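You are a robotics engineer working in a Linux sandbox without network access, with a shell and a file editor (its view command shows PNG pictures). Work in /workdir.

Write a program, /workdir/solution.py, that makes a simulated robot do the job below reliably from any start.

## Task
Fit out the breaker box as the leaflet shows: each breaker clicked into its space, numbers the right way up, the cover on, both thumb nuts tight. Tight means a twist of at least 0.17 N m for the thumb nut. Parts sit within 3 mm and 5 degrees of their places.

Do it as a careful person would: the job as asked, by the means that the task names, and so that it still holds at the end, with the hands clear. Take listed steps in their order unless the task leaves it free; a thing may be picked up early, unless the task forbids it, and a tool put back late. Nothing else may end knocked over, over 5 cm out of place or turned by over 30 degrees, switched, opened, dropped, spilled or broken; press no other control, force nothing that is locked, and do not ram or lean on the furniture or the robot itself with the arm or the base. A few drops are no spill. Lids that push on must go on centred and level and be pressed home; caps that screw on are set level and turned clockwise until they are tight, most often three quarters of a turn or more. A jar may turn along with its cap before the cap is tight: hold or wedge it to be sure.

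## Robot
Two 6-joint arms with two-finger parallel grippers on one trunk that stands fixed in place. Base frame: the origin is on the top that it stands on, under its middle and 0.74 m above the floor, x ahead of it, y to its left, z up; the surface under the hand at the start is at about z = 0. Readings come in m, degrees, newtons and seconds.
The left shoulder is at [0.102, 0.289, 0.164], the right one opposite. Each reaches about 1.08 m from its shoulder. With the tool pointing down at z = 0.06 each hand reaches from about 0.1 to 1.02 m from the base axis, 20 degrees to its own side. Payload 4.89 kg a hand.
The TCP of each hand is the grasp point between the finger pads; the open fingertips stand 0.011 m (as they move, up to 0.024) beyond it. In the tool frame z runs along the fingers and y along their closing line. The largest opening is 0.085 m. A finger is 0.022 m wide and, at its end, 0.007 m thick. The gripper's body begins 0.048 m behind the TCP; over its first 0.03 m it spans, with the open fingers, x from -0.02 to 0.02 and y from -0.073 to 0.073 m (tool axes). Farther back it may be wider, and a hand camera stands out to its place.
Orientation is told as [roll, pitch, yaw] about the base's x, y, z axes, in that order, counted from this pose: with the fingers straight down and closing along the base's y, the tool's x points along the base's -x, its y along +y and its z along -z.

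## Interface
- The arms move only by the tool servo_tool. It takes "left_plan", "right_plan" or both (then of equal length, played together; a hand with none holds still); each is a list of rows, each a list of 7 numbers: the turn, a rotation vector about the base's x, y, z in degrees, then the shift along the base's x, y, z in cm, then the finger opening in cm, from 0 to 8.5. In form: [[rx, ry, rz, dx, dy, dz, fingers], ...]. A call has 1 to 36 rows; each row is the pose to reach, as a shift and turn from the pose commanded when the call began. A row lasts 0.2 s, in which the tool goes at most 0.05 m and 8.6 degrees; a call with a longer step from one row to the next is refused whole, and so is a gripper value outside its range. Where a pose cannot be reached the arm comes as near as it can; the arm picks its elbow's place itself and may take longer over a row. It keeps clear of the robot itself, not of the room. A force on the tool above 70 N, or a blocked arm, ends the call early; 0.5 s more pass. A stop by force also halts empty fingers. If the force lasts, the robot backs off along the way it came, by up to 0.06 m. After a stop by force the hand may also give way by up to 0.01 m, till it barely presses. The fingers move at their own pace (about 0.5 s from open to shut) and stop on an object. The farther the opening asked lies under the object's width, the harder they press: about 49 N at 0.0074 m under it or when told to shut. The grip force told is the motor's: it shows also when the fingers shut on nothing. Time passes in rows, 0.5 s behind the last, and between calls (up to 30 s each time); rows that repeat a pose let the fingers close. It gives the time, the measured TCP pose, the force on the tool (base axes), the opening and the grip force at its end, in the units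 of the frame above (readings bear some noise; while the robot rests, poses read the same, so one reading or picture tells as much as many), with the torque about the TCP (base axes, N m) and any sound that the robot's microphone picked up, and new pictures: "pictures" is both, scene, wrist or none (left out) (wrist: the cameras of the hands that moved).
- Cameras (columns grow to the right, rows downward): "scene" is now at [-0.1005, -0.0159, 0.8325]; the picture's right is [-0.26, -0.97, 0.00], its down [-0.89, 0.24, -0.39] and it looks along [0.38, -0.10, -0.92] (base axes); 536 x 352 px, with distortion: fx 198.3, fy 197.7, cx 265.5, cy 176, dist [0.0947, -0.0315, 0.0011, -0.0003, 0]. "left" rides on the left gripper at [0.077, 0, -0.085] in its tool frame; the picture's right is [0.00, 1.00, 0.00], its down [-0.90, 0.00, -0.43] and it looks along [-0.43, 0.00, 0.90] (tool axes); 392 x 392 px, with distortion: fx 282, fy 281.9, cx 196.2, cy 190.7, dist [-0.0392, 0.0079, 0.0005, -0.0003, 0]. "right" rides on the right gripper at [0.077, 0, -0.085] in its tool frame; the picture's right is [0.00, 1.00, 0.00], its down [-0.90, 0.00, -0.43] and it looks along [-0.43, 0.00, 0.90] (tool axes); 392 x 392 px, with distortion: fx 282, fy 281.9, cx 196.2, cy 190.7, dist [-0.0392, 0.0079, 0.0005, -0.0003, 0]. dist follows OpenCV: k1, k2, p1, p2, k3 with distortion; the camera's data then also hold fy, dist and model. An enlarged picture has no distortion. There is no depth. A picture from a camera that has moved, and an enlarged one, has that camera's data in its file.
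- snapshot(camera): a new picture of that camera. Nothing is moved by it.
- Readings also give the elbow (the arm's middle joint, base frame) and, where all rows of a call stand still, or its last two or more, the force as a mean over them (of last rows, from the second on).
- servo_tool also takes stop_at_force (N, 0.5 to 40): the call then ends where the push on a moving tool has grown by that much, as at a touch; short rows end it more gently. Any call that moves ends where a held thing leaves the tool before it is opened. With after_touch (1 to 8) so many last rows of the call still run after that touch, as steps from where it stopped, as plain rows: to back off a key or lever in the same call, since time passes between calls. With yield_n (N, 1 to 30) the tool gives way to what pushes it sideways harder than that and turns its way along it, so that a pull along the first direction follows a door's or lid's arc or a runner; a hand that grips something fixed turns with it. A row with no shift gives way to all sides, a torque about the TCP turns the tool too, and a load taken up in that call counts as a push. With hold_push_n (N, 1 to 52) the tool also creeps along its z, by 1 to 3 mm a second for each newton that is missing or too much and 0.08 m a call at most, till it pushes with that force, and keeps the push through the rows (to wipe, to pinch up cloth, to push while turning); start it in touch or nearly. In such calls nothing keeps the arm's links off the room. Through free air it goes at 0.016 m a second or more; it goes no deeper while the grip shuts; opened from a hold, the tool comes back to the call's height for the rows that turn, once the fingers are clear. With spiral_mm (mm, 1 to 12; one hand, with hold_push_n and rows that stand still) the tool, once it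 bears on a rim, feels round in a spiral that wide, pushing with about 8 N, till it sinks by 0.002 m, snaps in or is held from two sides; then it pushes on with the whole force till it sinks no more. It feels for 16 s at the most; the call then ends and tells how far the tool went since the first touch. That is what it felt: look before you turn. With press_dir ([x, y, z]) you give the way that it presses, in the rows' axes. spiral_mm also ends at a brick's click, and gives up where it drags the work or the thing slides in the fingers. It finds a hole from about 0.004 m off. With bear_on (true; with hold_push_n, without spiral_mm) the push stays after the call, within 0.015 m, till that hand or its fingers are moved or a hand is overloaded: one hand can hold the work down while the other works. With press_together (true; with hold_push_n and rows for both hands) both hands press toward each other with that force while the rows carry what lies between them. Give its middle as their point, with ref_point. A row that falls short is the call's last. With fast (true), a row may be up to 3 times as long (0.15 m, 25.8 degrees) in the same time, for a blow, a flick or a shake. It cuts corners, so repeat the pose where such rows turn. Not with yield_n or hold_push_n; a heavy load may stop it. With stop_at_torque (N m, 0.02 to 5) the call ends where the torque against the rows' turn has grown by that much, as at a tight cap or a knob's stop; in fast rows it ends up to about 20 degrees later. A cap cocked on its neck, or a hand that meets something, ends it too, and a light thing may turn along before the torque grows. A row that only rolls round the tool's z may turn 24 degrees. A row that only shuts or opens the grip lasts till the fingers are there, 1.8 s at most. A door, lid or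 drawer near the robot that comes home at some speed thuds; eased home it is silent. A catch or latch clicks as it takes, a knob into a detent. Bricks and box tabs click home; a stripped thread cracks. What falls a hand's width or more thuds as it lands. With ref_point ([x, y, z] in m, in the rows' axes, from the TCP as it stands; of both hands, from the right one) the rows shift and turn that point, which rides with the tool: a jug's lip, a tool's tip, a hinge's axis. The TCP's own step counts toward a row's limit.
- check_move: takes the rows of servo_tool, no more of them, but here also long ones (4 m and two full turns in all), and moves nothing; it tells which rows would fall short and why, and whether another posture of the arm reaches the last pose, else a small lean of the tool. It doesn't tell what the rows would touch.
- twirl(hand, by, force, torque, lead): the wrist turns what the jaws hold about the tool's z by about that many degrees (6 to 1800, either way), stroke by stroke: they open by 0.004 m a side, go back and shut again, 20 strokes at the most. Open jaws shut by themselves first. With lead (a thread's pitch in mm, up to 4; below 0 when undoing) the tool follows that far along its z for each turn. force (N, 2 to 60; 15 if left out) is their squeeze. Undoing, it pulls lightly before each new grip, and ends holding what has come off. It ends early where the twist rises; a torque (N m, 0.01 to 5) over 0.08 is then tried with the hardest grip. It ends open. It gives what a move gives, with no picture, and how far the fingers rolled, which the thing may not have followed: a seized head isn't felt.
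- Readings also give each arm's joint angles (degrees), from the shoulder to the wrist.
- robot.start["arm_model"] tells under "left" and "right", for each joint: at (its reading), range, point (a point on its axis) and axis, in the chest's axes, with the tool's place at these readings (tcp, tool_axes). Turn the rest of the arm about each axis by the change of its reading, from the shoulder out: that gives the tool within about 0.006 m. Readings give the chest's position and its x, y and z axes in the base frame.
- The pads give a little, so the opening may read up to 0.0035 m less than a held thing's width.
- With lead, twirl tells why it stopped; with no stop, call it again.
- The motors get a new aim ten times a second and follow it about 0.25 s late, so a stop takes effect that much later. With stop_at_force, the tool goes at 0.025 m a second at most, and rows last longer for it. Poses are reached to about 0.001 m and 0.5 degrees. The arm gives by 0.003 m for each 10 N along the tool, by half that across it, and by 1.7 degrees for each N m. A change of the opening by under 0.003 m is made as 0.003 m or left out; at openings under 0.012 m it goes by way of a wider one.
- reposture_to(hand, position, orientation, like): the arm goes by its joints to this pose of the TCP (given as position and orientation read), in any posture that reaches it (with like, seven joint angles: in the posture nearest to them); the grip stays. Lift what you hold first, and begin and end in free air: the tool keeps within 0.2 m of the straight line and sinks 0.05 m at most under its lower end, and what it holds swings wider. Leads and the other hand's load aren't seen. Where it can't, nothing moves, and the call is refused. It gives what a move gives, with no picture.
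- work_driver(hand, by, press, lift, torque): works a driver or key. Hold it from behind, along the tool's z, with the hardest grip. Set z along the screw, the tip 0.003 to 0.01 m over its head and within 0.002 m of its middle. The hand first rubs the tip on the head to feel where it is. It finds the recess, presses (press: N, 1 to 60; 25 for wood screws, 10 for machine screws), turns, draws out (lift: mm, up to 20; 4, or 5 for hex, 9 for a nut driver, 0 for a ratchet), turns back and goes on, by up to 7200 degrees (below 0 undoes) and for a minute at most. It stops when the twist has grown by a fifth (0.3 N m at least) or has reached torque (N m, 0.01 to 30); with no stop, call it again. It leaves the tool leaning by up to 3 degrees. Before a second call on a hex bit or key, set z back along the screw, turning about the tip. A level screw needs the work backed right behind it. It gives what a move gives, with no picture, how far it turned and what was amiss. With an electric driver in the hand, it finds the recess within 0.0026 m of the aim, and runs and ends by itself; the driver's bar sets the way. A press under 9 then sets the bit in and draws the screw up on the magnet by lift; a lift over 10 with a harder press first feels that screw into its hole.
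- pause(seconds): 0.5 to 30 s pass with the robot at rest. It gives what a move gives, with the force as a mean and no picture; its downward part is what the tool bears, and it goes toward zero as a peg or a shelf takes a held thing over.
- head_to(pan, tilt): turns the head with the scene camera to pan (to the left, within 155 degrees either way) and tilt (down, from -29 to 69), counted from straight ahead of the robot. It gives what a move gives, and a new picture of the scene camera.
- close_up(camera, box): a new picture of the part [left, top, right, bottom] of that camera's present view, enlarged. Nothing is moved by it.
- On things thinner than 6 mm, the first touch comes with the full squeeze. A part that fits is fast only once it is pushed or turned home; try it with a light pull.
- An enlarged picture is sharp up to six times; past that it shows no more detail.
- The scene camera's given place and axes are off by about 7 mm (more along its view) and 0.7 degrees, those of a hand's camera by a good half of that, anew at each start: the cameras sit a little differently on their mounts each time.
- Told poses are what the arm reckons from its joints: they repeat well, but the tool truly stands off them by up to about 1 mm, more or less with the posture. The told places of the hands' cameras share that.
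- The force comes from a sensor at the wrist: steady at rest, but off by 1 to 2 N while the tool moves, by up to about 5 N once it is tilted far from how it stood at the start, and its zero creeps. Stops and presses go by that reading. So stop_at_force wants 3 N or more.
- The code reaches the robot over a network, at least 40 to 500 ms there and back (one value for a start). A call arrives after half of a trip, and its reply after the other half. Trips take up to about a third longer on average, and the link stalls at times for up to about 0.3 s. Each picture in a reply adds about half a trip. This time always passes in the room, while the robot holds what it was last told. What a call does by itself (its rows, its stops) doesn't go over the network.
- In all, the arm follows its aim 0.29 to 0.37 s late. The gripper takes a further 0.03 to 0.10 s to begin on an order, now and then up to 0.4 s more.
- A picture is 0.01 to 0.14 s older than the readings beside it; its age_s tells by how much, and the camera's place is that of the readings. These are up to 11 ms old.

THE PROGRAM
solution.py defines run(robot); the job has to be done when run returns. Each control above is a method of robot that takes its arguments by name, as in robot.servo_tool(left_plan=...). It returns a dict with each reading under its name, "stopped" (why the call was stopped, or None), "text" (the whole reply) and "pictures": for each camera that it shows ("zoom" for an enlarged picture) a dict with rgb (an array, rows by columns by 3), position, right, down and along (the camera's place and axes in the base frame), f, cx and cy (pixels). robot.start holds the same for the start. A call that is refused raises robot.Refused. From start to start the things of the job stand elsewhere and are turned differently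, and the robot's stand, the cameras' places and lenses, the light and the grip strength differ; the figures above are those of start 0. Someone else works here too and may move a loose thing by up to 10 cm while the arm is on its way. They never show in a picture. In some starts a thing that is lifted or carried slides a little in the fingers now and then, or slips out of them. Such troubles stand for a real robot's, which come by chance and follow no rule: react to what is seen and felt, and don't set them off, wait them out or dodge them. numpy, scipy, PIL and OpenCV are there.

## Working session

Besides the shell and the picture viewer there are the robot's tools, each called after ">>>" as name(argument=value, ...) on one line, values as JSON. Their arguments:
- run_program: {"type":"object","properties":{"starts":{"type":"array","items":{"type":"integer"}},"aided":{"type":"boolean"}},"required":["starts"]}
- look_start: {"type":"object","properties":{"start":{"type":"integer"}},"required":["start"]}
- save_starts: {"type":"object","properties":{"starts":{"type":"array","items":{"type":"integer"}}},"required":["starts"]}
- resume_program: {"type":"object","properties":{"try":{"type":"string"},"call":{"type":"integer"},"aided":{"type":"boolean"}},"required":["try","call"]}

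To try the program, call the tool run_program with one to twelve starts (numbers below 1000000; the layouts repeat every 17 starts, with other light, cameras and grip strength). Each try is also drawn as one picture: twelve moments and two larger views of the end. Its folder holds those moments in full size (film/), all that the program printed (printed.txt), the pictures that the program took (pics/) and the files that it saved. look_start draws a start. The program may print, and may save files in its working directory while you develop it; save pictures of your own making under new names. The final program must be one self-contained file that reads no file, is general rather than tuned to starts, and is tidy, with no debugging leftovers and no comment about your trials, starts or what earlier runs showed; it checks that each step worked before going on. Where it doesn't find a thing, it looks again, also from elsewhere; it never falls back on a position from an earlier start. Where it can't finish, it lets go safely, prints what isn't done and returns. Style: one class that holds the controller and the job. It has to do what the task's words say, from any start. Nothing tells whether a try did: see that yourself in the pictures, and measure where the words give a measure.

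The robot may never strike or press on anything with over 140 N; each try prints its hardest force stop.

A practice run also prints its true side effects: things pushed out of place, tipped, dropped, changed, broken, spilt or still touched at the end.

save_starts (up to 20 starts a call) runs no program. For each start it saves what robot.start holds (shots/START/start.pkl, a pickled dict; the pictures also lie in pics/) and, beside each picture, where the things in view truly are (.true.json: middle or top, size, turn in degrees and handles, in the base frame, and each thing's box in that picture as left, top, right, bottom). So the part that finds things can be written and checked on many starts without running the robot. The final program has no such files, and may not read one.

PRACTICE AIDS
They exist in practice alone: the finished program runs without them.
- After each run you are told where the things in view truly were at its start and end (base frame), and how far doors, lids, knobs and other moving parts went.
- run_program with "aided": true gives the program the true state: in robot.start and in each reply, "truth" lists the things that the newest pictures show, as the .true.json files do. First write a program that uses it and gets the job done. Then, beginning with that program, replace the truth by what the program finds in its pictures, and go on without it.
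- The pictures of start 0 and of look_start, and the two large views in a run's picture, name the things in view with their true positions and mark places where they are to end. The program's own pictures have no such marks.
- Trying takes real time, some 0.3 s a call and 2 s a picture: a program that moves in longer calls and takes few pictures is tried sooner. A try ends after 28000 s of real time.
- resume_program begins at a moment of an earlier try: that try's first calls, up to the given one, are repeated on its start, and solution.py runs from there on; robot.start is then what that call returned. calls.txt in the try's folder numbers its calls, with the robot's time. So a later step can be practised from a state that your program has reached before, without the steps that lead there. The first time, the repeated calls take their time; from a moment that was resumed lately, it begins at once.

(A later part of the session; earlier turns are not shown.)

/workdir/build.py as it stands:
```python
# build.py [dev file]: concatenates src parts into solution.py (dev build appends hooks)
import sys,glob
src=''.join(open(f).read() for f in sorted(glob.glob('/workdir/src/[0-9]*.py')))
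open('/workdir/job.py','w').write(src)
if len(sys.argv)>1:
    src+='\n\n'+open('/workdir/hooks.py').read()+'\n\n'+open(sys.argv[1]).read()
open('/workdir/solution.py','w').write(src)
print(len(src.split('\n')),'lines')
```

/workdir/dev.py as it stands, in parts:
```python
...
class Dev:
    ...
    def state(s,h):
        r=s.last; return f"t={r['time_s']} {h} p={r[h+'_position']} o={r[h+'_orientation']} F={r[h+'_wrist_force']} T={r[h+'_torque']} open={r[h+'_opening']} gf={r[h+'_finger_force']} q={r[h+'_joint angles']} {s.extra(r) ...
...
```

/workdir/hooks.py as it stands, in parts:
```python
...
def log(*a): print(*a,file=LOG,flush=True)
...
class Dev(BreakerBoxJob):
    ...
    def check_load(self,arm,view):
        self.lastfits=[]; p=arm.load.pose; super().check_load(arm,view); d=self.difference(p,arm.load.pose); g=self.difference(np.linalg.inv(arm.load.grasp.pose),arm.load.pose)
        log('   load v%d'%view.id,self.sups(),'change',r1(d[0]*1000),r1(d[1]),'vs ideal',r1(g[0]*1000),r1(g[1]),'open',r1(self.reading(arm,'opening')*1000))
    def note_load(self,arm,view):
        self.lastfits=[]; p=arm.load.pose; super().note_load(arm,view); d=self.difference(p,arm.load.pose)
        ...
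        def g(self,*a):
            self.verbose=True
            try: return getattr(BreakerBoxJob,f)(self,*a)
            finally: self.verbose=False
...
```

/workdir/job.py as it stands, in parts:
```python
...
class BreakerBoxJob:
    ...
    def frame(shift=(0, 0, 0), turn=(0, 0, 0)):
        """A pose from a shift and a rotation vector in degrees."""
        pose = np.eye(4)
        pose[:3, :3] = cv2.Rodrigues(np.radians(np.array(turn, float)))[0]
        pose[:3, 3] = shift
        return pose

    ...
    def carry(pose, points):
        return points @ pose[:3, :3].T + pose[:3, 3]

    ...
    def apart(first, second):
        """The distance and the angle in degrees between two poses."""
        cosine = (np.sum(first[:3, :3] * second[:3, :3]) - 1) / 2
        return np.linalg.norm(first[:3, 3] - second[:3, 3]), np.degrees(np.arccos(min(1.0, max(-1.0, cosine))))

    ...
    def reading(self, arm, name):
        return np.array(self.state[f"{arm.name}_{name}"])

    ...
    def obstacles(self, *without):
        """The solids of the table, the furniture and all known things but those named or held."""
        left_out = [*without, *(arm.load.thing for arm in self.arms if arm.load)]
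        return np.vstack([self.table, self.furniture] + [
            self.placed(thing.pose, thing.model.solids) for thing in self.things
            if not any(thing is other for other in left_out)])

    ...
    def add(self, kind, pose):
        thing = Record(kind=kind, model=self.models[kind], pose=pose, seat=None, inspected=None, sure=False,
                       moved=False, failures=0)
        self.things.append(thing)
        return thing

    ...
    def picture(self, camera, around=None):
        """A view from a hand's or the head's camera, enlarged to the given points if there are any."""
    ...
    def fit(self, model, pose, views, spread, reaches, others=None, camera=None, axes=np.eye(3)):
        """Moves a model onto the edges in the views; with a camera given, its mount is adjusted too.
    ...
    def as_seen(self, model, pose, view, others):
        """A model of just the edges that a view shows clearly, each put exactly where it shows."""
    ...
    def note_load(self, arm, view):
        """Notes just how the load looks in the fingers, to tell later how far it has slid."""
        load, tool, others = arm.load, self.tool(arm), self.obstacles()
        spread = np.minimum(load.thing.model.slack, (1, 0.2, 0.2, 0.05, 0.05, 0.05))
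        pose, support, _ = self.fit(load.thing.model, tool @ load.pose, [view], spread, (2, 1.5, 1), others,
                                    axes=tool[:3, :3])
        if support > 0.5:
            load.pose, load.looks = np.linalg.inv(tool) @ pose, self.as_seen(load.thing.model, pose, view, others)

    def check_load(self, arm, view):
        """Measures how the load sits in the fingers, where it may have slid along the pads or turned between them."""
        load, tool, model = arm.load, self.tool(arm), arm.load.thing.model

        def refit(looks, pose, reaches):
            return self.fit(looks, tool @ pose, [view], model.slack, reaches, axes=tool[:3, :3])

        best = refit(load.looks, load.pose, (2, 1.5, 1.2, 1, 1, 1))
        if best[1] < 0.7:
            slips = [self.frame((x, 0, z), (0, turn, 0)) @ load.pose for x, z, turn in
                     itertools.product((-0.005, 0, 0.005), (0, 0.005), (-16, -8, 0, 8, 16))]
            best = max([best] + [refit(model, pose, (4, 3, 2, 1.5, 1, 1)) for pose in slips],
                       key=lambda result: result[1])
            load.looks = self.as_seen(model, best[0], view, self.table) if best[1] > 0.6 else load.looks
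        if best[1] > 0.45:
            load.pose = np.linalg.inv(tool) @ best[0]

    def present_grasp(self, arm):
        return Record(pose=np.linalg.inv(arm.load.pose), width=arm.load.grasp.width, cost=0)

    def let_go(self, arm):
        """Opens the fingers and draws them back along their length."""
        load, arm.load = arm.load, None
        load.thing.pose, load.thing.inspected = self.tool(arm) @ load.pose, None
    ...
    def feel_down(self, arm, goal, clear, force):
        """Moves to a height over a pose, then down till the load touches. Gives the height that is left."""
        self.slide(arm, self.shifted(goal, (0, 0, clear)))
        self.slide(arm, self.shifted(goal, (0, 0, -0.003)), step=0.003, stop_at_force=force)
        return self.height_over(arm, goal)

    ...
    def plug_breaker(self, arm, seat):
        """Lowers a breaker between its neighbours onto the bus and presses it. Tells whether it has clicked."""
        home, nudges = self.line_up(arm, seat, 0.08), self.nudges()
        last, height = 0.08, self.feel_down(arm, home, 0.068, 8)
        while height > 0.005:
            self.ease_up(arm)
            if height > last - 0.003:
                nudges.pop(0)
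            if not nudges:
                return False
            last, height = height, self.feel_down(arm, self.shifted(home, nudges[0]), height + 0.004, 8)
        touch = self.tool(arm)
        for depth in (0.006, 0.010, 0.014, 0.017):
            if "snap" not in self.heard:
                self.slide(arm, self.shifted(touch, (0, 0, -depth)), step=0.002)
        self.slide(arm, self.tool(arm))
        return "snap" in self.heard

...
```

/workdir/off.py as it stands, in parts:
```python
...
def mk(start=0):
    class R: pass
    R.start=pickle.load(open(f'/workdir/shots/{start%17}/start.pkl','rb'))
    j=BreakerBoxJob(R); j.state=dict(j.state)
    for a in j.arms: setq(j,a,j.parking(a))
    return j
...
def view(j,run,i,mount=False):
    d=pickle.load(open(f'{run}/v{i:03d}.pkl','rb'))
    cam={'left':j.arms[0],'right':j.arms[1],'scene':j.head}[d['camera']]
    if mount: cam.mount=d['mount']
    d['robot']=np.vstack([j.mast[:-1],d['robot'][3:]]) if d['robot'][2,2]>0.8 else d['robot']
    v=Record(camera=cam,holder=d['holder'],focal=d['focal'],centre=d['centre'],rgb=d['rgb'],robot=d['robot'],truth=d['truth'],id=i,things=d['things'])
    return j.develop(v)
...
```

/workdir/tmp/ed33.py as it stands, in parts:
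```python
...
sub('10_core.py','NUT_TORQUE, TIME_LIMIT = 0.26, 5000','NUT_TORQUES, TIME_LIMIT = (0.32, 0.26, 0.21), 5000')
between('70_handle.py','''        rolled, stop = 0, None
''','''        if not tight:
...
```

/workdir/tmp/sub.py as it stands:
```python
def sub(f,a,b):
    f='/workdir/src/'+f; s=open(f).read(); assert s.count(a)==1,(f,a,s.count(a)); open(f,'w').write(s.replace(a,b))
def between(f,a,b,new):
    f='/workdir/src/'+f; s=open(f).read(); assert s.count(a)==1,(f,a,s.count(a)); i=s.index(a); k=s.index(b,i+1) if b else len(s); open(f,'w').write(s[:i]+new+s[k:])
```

View /workdir/tmp/m.png

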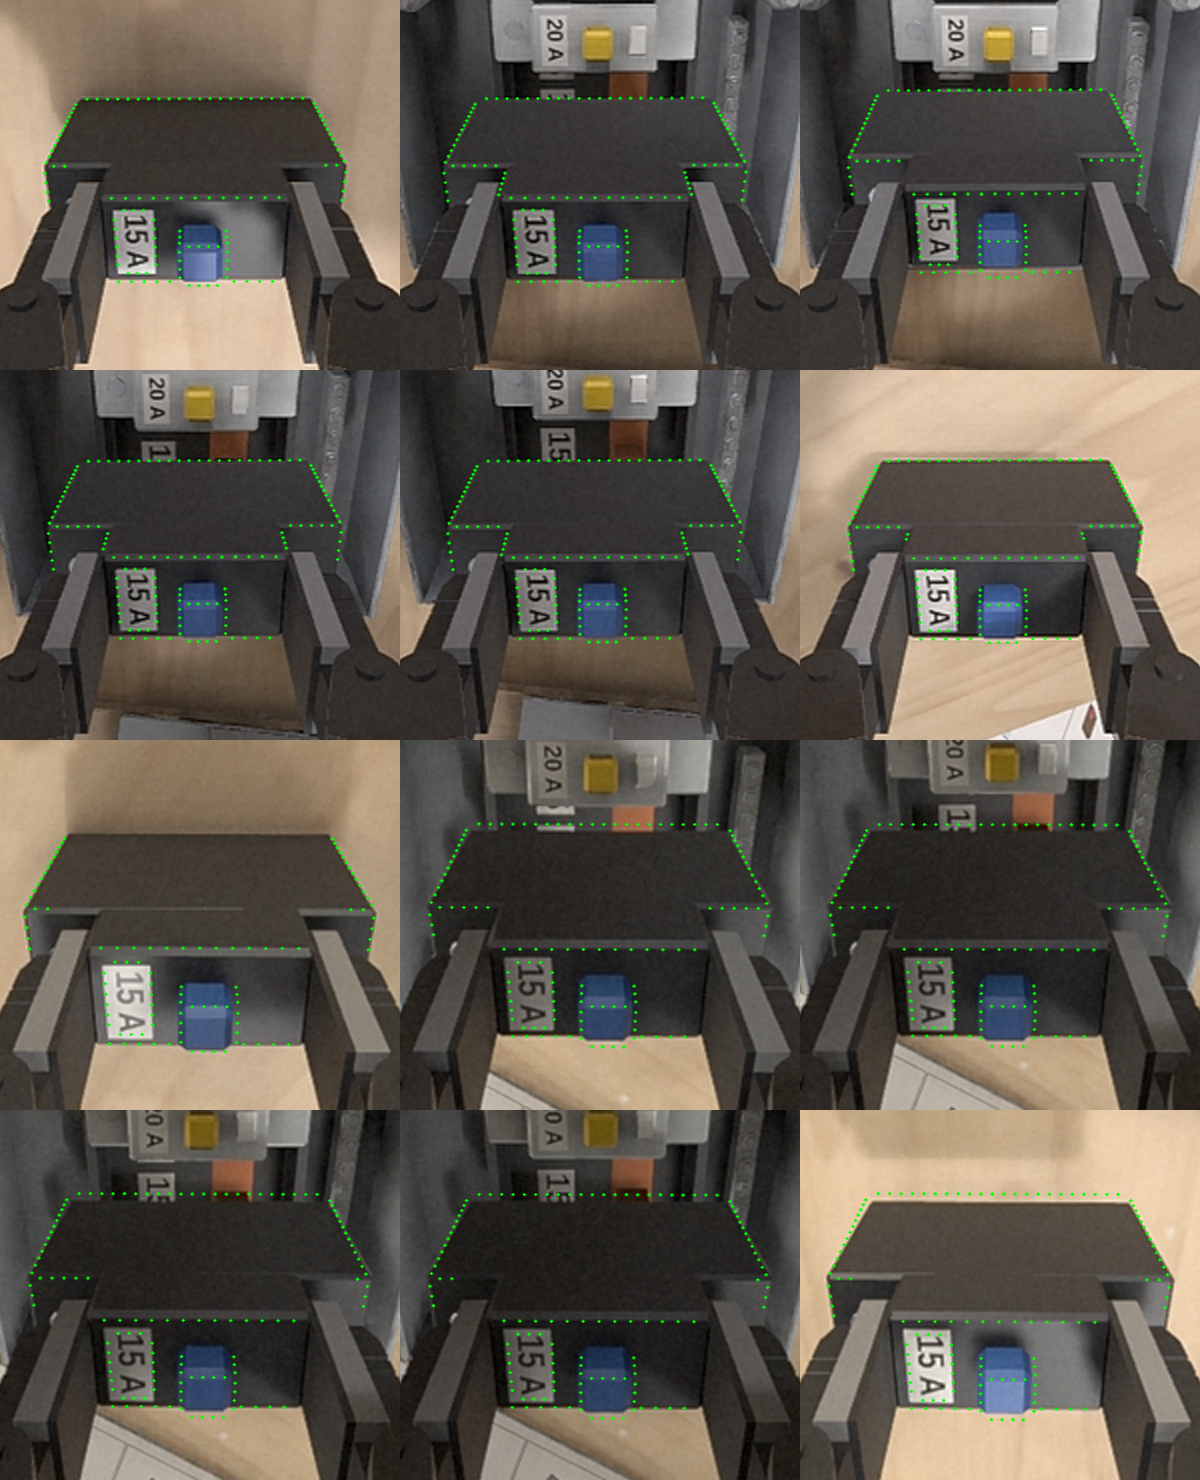

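```bash
cd /workdir; cp job.py tmp/job_old.py; cd tmp; cat > ed34.py <<'EOF'
from sub import *
sub('70_handle.py','load, tool, others = arm.load, self.tool(arm), self.obstacles()\n','load, tool, others = arm.load, self.tool(arm), self.obstacles()[1:]\n')
between('70_handle.py','    def check_load(self','    def present_grasp','''    def check_load(self, arm, view):
        """Measures how the load sits in the fingers, where it may have slid along the pads or turned between them.

        Gives how far it has slid since it was last measured.
        """
        load, tool, model, before = arm.load, self.tool(arm), arm.load.thing.model, arm.load.pose
        slips = [self.frame((x, 0, z), (0, turn, 0)) @ before for x, z, turn in
                 itertools.product((-0.005, 0, 0.005), (0, 0.005), (-16, -8, 0, 8, 16))]

        def refit(looks, guesses, reaches):
            return max((self.fit(looks, tool @ guess, [view], model.slack, reaches, axes=tool[:3, :3])[:2]
                        for guess in guesses), key=lambda result: result[1])

        pose, support = refit(load.looks, [before], (2, 1.5, 1.2, 1, 1, 1))
        for looks, enough in ((load.looks, 0.9), (model, 0.7)):
            other = refit(looks, slips, (4, 3, 2, 1.5, 1, 1)) if support < enough else (pose, 0)
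            if other[1] > support + 0.04:
                pose, support = other
        if support > 0.45:
            load.pose = np.linalg.inv(tool) @ pose
        return self.apart(before, load.pose)[0]

''')
sub('70_handle.py','''        last, height = 0.08, self.feel_down(arm, home, 0.068, 8)
''','''        last, height = 0.08, self.feel_down(arm, home, 0.068, 8)
        if height > 0.005 and self.check_load(arm, self.picture(arm)) > 0.0025:
            return False
''')
EOF
python ed34.py; cd ..; python build.py; sed -i 's/super().check_load(arm,view); d=/ret=super().check_load(arm,view); d=/' hooks.py; python - <<'EOF'
s=open('/workdir/hooks.py').read()
a="""r1(g[1]),'open',r1(self.reading(arm,'opening')*1000))
"""
assert s.count(a)==1; open('/workdir/hooks.py','w').write(s.replace(a,a+"        return ret\n"))
EOF
cat > tmp/e15.py <<'EOF'
import sys,re; sys.path.insert(0,'/workdir')
from off import *
import job_old
r1=lambda x:np.round(x,1).tolist()
NAME={'double':'double breaker','single':'single breaker','ground-fault':'ground-fault breaker','cover':'slotted steel cover','nut':'thumb nut'}
rows=[]
for run in sys.argv[1:]:
    s=int(run.split('start')[1]); js=[mk(s),mk(s)]; js[0].__class__=job_old.BreakerBoxJob
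    seq=re.findall(r'^   (grip|load) v(\d+)',open(run+'/log.txt').read(),re.M); loads=[None,None]
    for what,i in seq:
        d=pickle.load(open(run+'/v%03d.pkl'%int(i),'rb')); res=[]
        if not d['loads']: continue
        name,kind,lp=d['loads'][0]
        for k,j in enumerate(js):
            a=j.arms[name=='right']; a.wood=d['wood']; v=view(j,run,int(i),True); T=v.holder
            j.state[name+'_position']=T[:3,3]; j.state[name+'_orientation']=Rotation.from_matrix((T@j.TOOL_DOWN)[:3,:3]).as_euler('xyz',degrees=True)
            if what=='grip':
                j.things=[]; [setattr(x,'load',None) for x in j.arms]
                for kk,p,se in d['things']: j.add(kk,p)
                t=min([t for t in j.things if t.kind==kind],key=lambda t:j.apart(t.pose,T@lp)[0])
                a.load=Record(thing=t,pose=lp,looks=t.model); j.note_load(a,v); a.load.first=a.load.pose
            else:
                j.check_load(a,v); P=T@a.load.pose; m=j.carry(P,a.load.thing.model.middle)
                tr=[x for x in v.truth if x['name']==NAME[kind]] if isinstance(v.truth,list) else []
                if not tr: continue
                x=min(tr,key=lambda x:np.linalg.norm(m-x['centre'])); e=(m-x['centre'])@T[:3,:3]*1000
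                if np.linalg.norm(e)>30: continue
                res.append((e[0],e[2],np.degrees(np.arccos(np.clip(P[2,2],-1,1)))-x['tilt'],1000*j.apart(a.load.first,a.load.pose)[0]))
        if len(res)==2:
            rows.append((kind,*res[0],*res[1]))
            if max(res[0][3],res[1][3])>2 or np.abs(np.array(res)[:,:3]).max()>2.5: print(run[5:],i,kind,'old',r1(res[0]),'new',r1(res[1]),flush=True)
for kind in NAME:
    R=np.array([r[1:] for r in rows if r[0]==kind])
    if len(R): print(kind,len(R),'rms old',np.sqrt((R[:,:3]**2).mean(0)),'new',np.sqrt((R[:,4:7]**2).mean(0)))
EOF
PYTHONPATH=$PYTHONPATH:/workdir/tmp OMP_NUM_THREADS=1 python tmp/e14.py
(PYTHONPATH=$PYTHONPATH:/workdir/tmp OMP_NUM_THREADS=1 timeout 500 python tmp/e15.py runs/021_start* > tmp/p1.txt 2>&1 &
PYTHONPATH=$PYTHONPATH:/workdir/tmp OMP_NUM_THREADS=1 timeout 500 python tmp/e15.py runs/022_start* > tmp/p2.txt 2>&1; wait); cat tmp/p1.txt tmp/p2.txt
```

```text
1833 lines
[6, 7, 9, 11, 13, 15, 17, 21, 23, 25, 27, 29, 33, 34, 35, 37]
cal [9, 11, 13, 15, 17, 21, 23, 25, 27, 29] 0.91902107 2230
grip 0.76309717 114 [0.4, -0.1, 0.2]
310 sup 0.98/114 best 0.98 origin [0.7, -0.1, -0.1] [0.0, 0.0, 0.0]
343 sup 0.79/114 best 0.96 origin [1.6, -0.2, 4.5] [0.1, 0.8, 0.0]
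345 sup 0.99/114 best 0.99 origin [1.5, -0.3, 4.8] [0.1, 0.9, 0.0]
378 sup 0.98/114 best 0.98 origin [1.6, -0.3, 4.6] [0.1, 0.9, -0.0]
412 sup 1.00/114 best 1.00 origin [1.6, -0.2, 4.7] [0.1, 1.2, -0.0]
[6, 7, 9, 11, 13, 15, 18, 22, 24, 26, 28, 31, 33, 34, 35, 37]
cal [9, 11, 13, 15, 18, 22, 24, 26, 28, 31] 0.9109731 2265
grip 0.8787879 116 [0.1, -0.1, 0.1]
363 sup 0.75/114 best 0.95 origin [-0.2, -0.1, 3.1] [-0.0, -0.1, -0.0]
365 sup 0.96/116 best 0.96 origin [-0.2, -0.1, 3.5] [-0.1, 0.2, -0.0]
401 sup 0.95/116 best 0.95 origin [-0.3, -0.0, 3.1] [-0.1, 0.1, -0.0]
437 sup 0.95/116 best 0.95 origin [-0.2, -0.0, 2.9] [-0.1, 0.1, -0.1]
471 sup 1.00/116 best 1.00 origin [-0.0, 0.1, 1.9] [-0.2, -0.2, -0.1]
021_start17 115 single old [1.5, -1.1, 1.0, 2.1] new [-0.2, -0.0, 0.5, 0.5]
021_start17 121 cover old [-0.4, -2.1, -0.6, 2.7] new [-0.4, -2.1, -0.6, 2.7]
021_start19 70 single old [0.7, -0.5, 1.1, 2.1] new [0.5, -1.3, 0.5, 1.8]
021_start19 102 single old [0.5, -0.9, 0.8, 2.1] new [-0.2, -1.0, 0.1, 1.5]
021_start19 108 cover old [0.1, -2.8, -0.1, 1.7] new [0.1, -2.8, -0.1, 1.7]
021_start20 81 ground-fault old [0.3, -0.9, -2.2, 8.8] new [-0.5, -0.5, 1.1, 9.9]
021_start20 111 cover old [0.2, -1.0, 1.8, 2.9] new [0.2, -1.0, 1.8, 2.9]
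021_start20 141 cover old [-0.2, -1.0, 0.4, 3.1] new [-0.2, -1.0, 0.4, 3.1]
021_start20 150 cover old [-2.0, -0.2, 1.4, 3.4] new [-2.0, -0.2, 1.4, 3.4]
021_start22 44 double old [-0.6, -1.0, -0.0, 5.8] new [-0.6, -1.0, -0.0, 5.8]
021_start23 74 single old [-0.2, -0.4, 0.8, 6.0] new [-0.4, -1.4, 0.3, 5.9]
021_start25 65 ground-fault old [-0.3, -1.4, 2.0, 3.5] new [0.1, -0.2, 0.4, 4.4]
021_start25 95 ground-fault old [0.4, -3.3, 0.8, 3.2] new [0.5, -2.6, 2.1, 4.2]
021_start28 163 single old [1.6, -1.5, 1.0, 2.3] new [0.5, -1.4, 0.4, 1.7]
021_start28 169 cover old [0.1, -0.8, -0.5, 2.5] new [0.1, -0.8, -0.5, 2.5]
021_start29 93 cover old [0.5, -0.7, 0.4, 2.3] new [0.5, -0.7, 0.4, 2.3]
021_start31 72 single old [0.6, -1.4, 1.4, 2.3] new [-0.5, -0.0, 0.3, 0.9]
021_start32 64 ground-fault old [0.9, -0.4, 0.2, 2.0] new [0.9, -0.4, 0.2, 2.0]
021_start32 127 single old [0.8, -0.7, 0.4, 3.3] new [1.0, -0.5, 0.8, 3.6]
021_start32 171 cover old [-0.1, -1.6, 0.1, 2.6] new [-0.1, -1.6, 0.1, 2.6]
021_start33 23 double old [-0.3, -0.4, -0.3, 0.1] new [-0.0, -1.2, -2.6, 0.8]
021_start33 77 ground-fault old [-0.1, 0.2, 3.5, 2.1] new [-0.1, 0.2, 3.5, 2.1]
double 26 rms old [0.573 0.646 0.424] new [0.581 0.72  0.683]
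single 63 rms old [0.719 0.731 0.668] new [0.622 0.732 0.565]
ground-fault 49 rms old [0.613 0.802 0.798] new [0.599 0.732 0.758]
cover 15 rms old [0.953 1.377 0.712] new [0.953 1.377 0.712]
nut 14 rms old [0.631 0.432 0.468] new [0.628 0.423 0.457]
022_start35 23 double old [-0.8, -0.3, -0.9, 3.8] new [-0.8, 0.2, -1.7, 3.9]
022_start35 39 ground-fault old [-0.1, -0.7, 2.0, 3.0] new [0.1, 0.4, 0.0, 3.9]
022_start35 61 ground-fault old [0.3, 0.0, -0.8, 3.8] new [0.3, 0.5, 0.1, 3.8]
022_start35 147 single old [-0.4, -0.5, 2.7, 5.2] new [-0.2, -0.2, -0.6, 5.1]
022_start35 148 single old [-0.0, 0.9, -0.5, 7.1] new [-0.5, 0.3, -0.3, 5.8]
022_start35 149 single old [-0.9, 1.3, -3.1, 8.1] new [-1.1, 0.7, -0.5, 6.4]
022_start37 63 ground-fault old [0.8, 1.1, 3.3, 2.1] new [0.8, 1.1, 3.3, 2.1]
022_start37 106 cover old [0.9, -1.4, 0.1, 2.6] new [0.9, -1.4, 0.1, 2.6]
022_start38 125 cover old [0.5, -0.1, 0.6, 3.4] new [0.5, -0.1, 0.6, 3.4]
022_start39 67 double old [-0.6, 0.9, 1.1, 7.2] new [-0.0, 0.3, 0.1, 6.7]
022_start39 68 double old [-1.1, 0.9, -0.9, 7.2] new [-0.5, 0.5, 0.1, 6.8]
022_start39 80 ground-fault old [-0.2, -1.4, 2.1, 2.9] new [0.3, -0.6, 0.3, 3.4]
022_start39 144 cover old [1.3, -4.1, 0.7, 5.4] new [0.8, -1.9, -0.6, 7.6]
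022_start40 110 ground-fault old [-1.6, -1.2, -1.1, 1.4] new [-1.2, -0.4, -0.9, 2.2]
022_start40 159 single old [1.2, -0.8, 0.8, 4.2] new [0.8, 0.1, 0.1, 4.9]
022_start40 160 single old [0.5, -1.0, -0.7, 4.2] new [-0.1, 0.1, 0.1, 5.2]
022_start40 167 cover old [0.4, -1.6, -0.1, 7.2] new [-0.1, -0.2, 0.8, 8.6]
022_start40 168 cover old [0.9, -2.6, 0.4, 7.1] new [0.4, -0.8, 1.9, 8.9]
022_start41 70 single old [-1.1, 1.6, 0.6, 1.5] new [1.2, -1.3, 0.7, 2.5]
022_start41 99 cover old [0.6, -2.1, -0.7, 2.2] new [0.6, -2.1, -0.7, 2.2]
022_start42 67 ground-fault old [1.0, -0.8, -2.7, 2.8] new [1.0, -0.8, -2.7, 2.8]
022_start44 28 double old [-1.6, 1.4, -1.5, 4.4] new [-1.5, 0.6, 1.0, 4.3]
022_start44 155 cover old [-0.2, -1.8, -0.2, 2.2] new [-0.2, -1.8, -0.2, 2.2]
022_start44 167 nut old [-0.4, -1.0, 0.8, 0.4] new [-1.2, -0.5, 7.6, 1.9]
022_start47 105 cover old [0.1, -1.3, -0.8, 7.0] new [0.1, -0.9, -0.6, 7.4]
022_start47 106 cover old [0.6, -1.2, 0.1, 7.4] new [0.6, -1.2, 0.1, 7.4]
022_start48 28 double old [-1.2, 1.2, 1.0, 5.2] new [-1.4, 1.2, 0.4, 5.0]
022_start48 29 double old [-0.8, 0.7, -0.9, 5.2] new [-0.9, 0.6, -0.1, 4.9]
022_start48 52 ground-fault old [-0.8, -1.0, -3.5, 6.5] new [-0.8, -1.0, -3.5, 6.5]
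022_start48 76 single old [1.4, -1.5, 1.5, 2.8] new [-1.3, 0.7, 0.6, 0.8]
double 32 rms old [0.832 0.745 0.616] new [0.812 0.664 0.494]
single 68 rms old [0.902 0.745 0.827] new [0.853 0.689 0.553]
ground-fault 68 rms old [0.71  0.597 0.896] new [0.674 0.59  0.786]
cover 14 rms old [0.621 1.889 0.474] new [0.517 1.395 0.694]
nut 27 rms old [0.737 0.503 0.555] new [0.762 0.474 1.559]
```

```bash
cd /workdir/tmp; cat > ed35.py <<'EOF'
from sub import *
between('70_handle.py','    def check_load(self','    def present_grasp','''    def check_load(self, arm, view):
        """Measures how the load sits in the fingers, where it may have slid along the pads or turned between them.

        Gives how far it has slid since it was last measured.
        """
        load, tool, model, before = arm.load, self.tool(arm), arm.load.thing.model, arm.load.pose

        def refit(looks, pose, reaches):
            return self.fit(looks, tool @ pose, [view], model.slack, reaches, axes=tool[:3, :3])

        def improved(best, looks, turns):
            slips = itertools.product((-0.005, 0, 0.005), (0, 0.003, 0.006), turns)
            other = max((refit(looks, self.frame((x, 0, z), (0, turn, 0)) @ before, (4, 3, 2, 1.5, 1, 1))
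                         for x, z, turn in slips), key=lambda result: result[1])
            return other if other[1] > best[1] + 0.04 else best

        best = refit(load.looks, before, (2, 1.5, 1.2, 1, 1, 1))
        if best[1] < 0.9:
            best = improved(best, load.looks, [0])
        if best[1] < 0.7:
            best = improved(best, model, (-16, -8, 0, 8, 16))
            load.looks = self.as_seen(model, best[0], view, self.table) if best[1] > 0.6 else load.looks
        if best[1] > 0.45:
            load.pose = np.linalg.inv(tool) @ best[0]
        return self.apart(before, load.pose)[0]

''')
EOF
python ed35.py; cd ..; python build.py
PYTHONPATH=$PYTHONPATH:/workdir/tmp OMP_NUM_THREADS=1 python tmp/e14.py | grep sup
(PYTHONPATH=$PYTHONPATH:/workdir/tmp OMP_NUM_THREADS=1 timeout 500 python tmp/e15.py runs/021_start* > tmp/p1.txt 2>&1 &
PYTHONPATH=$PYTHONPATH:/workdir/tmp OMP_NUM_THREADS=1 timeout 500 python tmp/e15.py runs/022_start* > tmp/p2.txt 2>&1; wait); cat tmp/p1.txt tmp/p2.txt | python -c "
import sys,re,ast
for l in sys.stdin:
    if 'rms' in l: print(l,end='')
    else:
        n=ast.literal_eval(l.split('new')[1].strip())
        if max(map(abs,n[:3]))>2.2: print(l,end='')
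"
```

```text
1837 lines
310 sup 0.98/114 best 0.98 origin [0.7, -0.1, -0.1] [0.0, 0.0, 0.0]
343 sup 0.79/114 best 0.95 origin [1.7, -0.2, 4.4] [0.1, 0.8, 0.0]
345 sup 0.99/114 best 0.99 origin [1.5, -0.3, 4.8] [0.1, 0.9, 0.0]
378 sup 0.98/114 best 0.98 origin [1.6, -0.3, 4.6] [0.1, 0.9, 0.0]
412 sup 1.00/114 best 1.00 origin [1.6, -0.2, 4.7] [0.1, 1.2, -0.0]
363 sup 0.75/114 best 0.96 origin [-0.3, -0.1, 3.3] [-0.0, 0.0, -0.0]
365 sup 0.96/116 best 0.96 origin [-0.2, -0.1, 3.5] [-0.1, 0.2, -0.0]
401 sup 0.95/116 best 0.95 origin [-0.2, -0.0, 3.1] [-0.1, 0.1, -0.0]
437 sup 0.95/116 best 0.95 origin [-0.2, -0.0, 2.9] [-0.1, 0.1, -0.1]
471 sup 1.00/116 best 1.00 origin [-0.0, 0.1, 1.9] [-0.2, -0.2, -0.1]
021_start19 108 cover old [0.1, -2.8, -0.1, 1.7] new [0.1, -2.8, -0.1, 1.7]
021_start25 95 ground-fault old [0.4, -3.3, 0.8, 3.2] new [0.5, -2.6, 2.1, 4.2]
021_start33 23 double old [-0.3, -0.4, -0.3, 0.1] new [-0.0, -1.2, -2.6, 0.8]
021_start33 77 ground-fault old [-0.1, 0.2, 3.5, 2.1] new [-0.1, 0.2, 3.5, 2.1]
double 26 rms old [0.573 0.646 0.424] new [0.581 0.72  0.683]
single 63 rms old [0.719 0.731 0.668] new [0.662 0.749 0.572]
ground-fault 49 rms old [0.613 0.802 0.798] new [0.604 0.728 0.76 ]
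cover 15 rms old [0.953 1.377 0.712] new [0.953 1.377 0.712]
nut 14 rms old [0.631 0.432 0.468] new [0.628 0.423 0.457]
022_start37 63 ground-fault old [0.8, 1.1, 3.3, 2.1] new [0.8, 1.1, 3.3, 2.1]
022_start42 67 ground-fault old [1.0, -0.8, -2.7, 2.8] new [1.0, -0.8, -2.7, 2.8]
022_start48 52 ground-fault old [-0.8, -1.0, -3.5, 6.5] new [-0.8, -1.0, -3.5, 6.5]
double 32 rms old [0.832 0.745 0.616] new [0.814 0.692 0.468]
single 68 rms old [0.902 0.745 0.827] new [0.85  0.683 0.555]
ground-fault 68 rms old [0.71  0.597 0.896] new [0.672 0.565 0.787]
cover 14 rms old [0.621 1.889 0.474] new [0.517 1.395 0.693]
nut 27 rms old [0.737 0.503 0.555] new [0.73  0.505 0.554]
```

```bash
cd /workdir; awk 'length>120{print FILENAME": "FNR": "length}' src/*.py; cat tmp/t_none.py; rm -rf tmp/src_v5; cp -r src tmp/src_v5; echo "Dev.TIME_LIMIT=2300" > tmp/t_lim.py; python build.py tmp/t_lim.py; python -c "import ast;ast.parse(open('solution.py').read())"
```

```text
1957 lines
```

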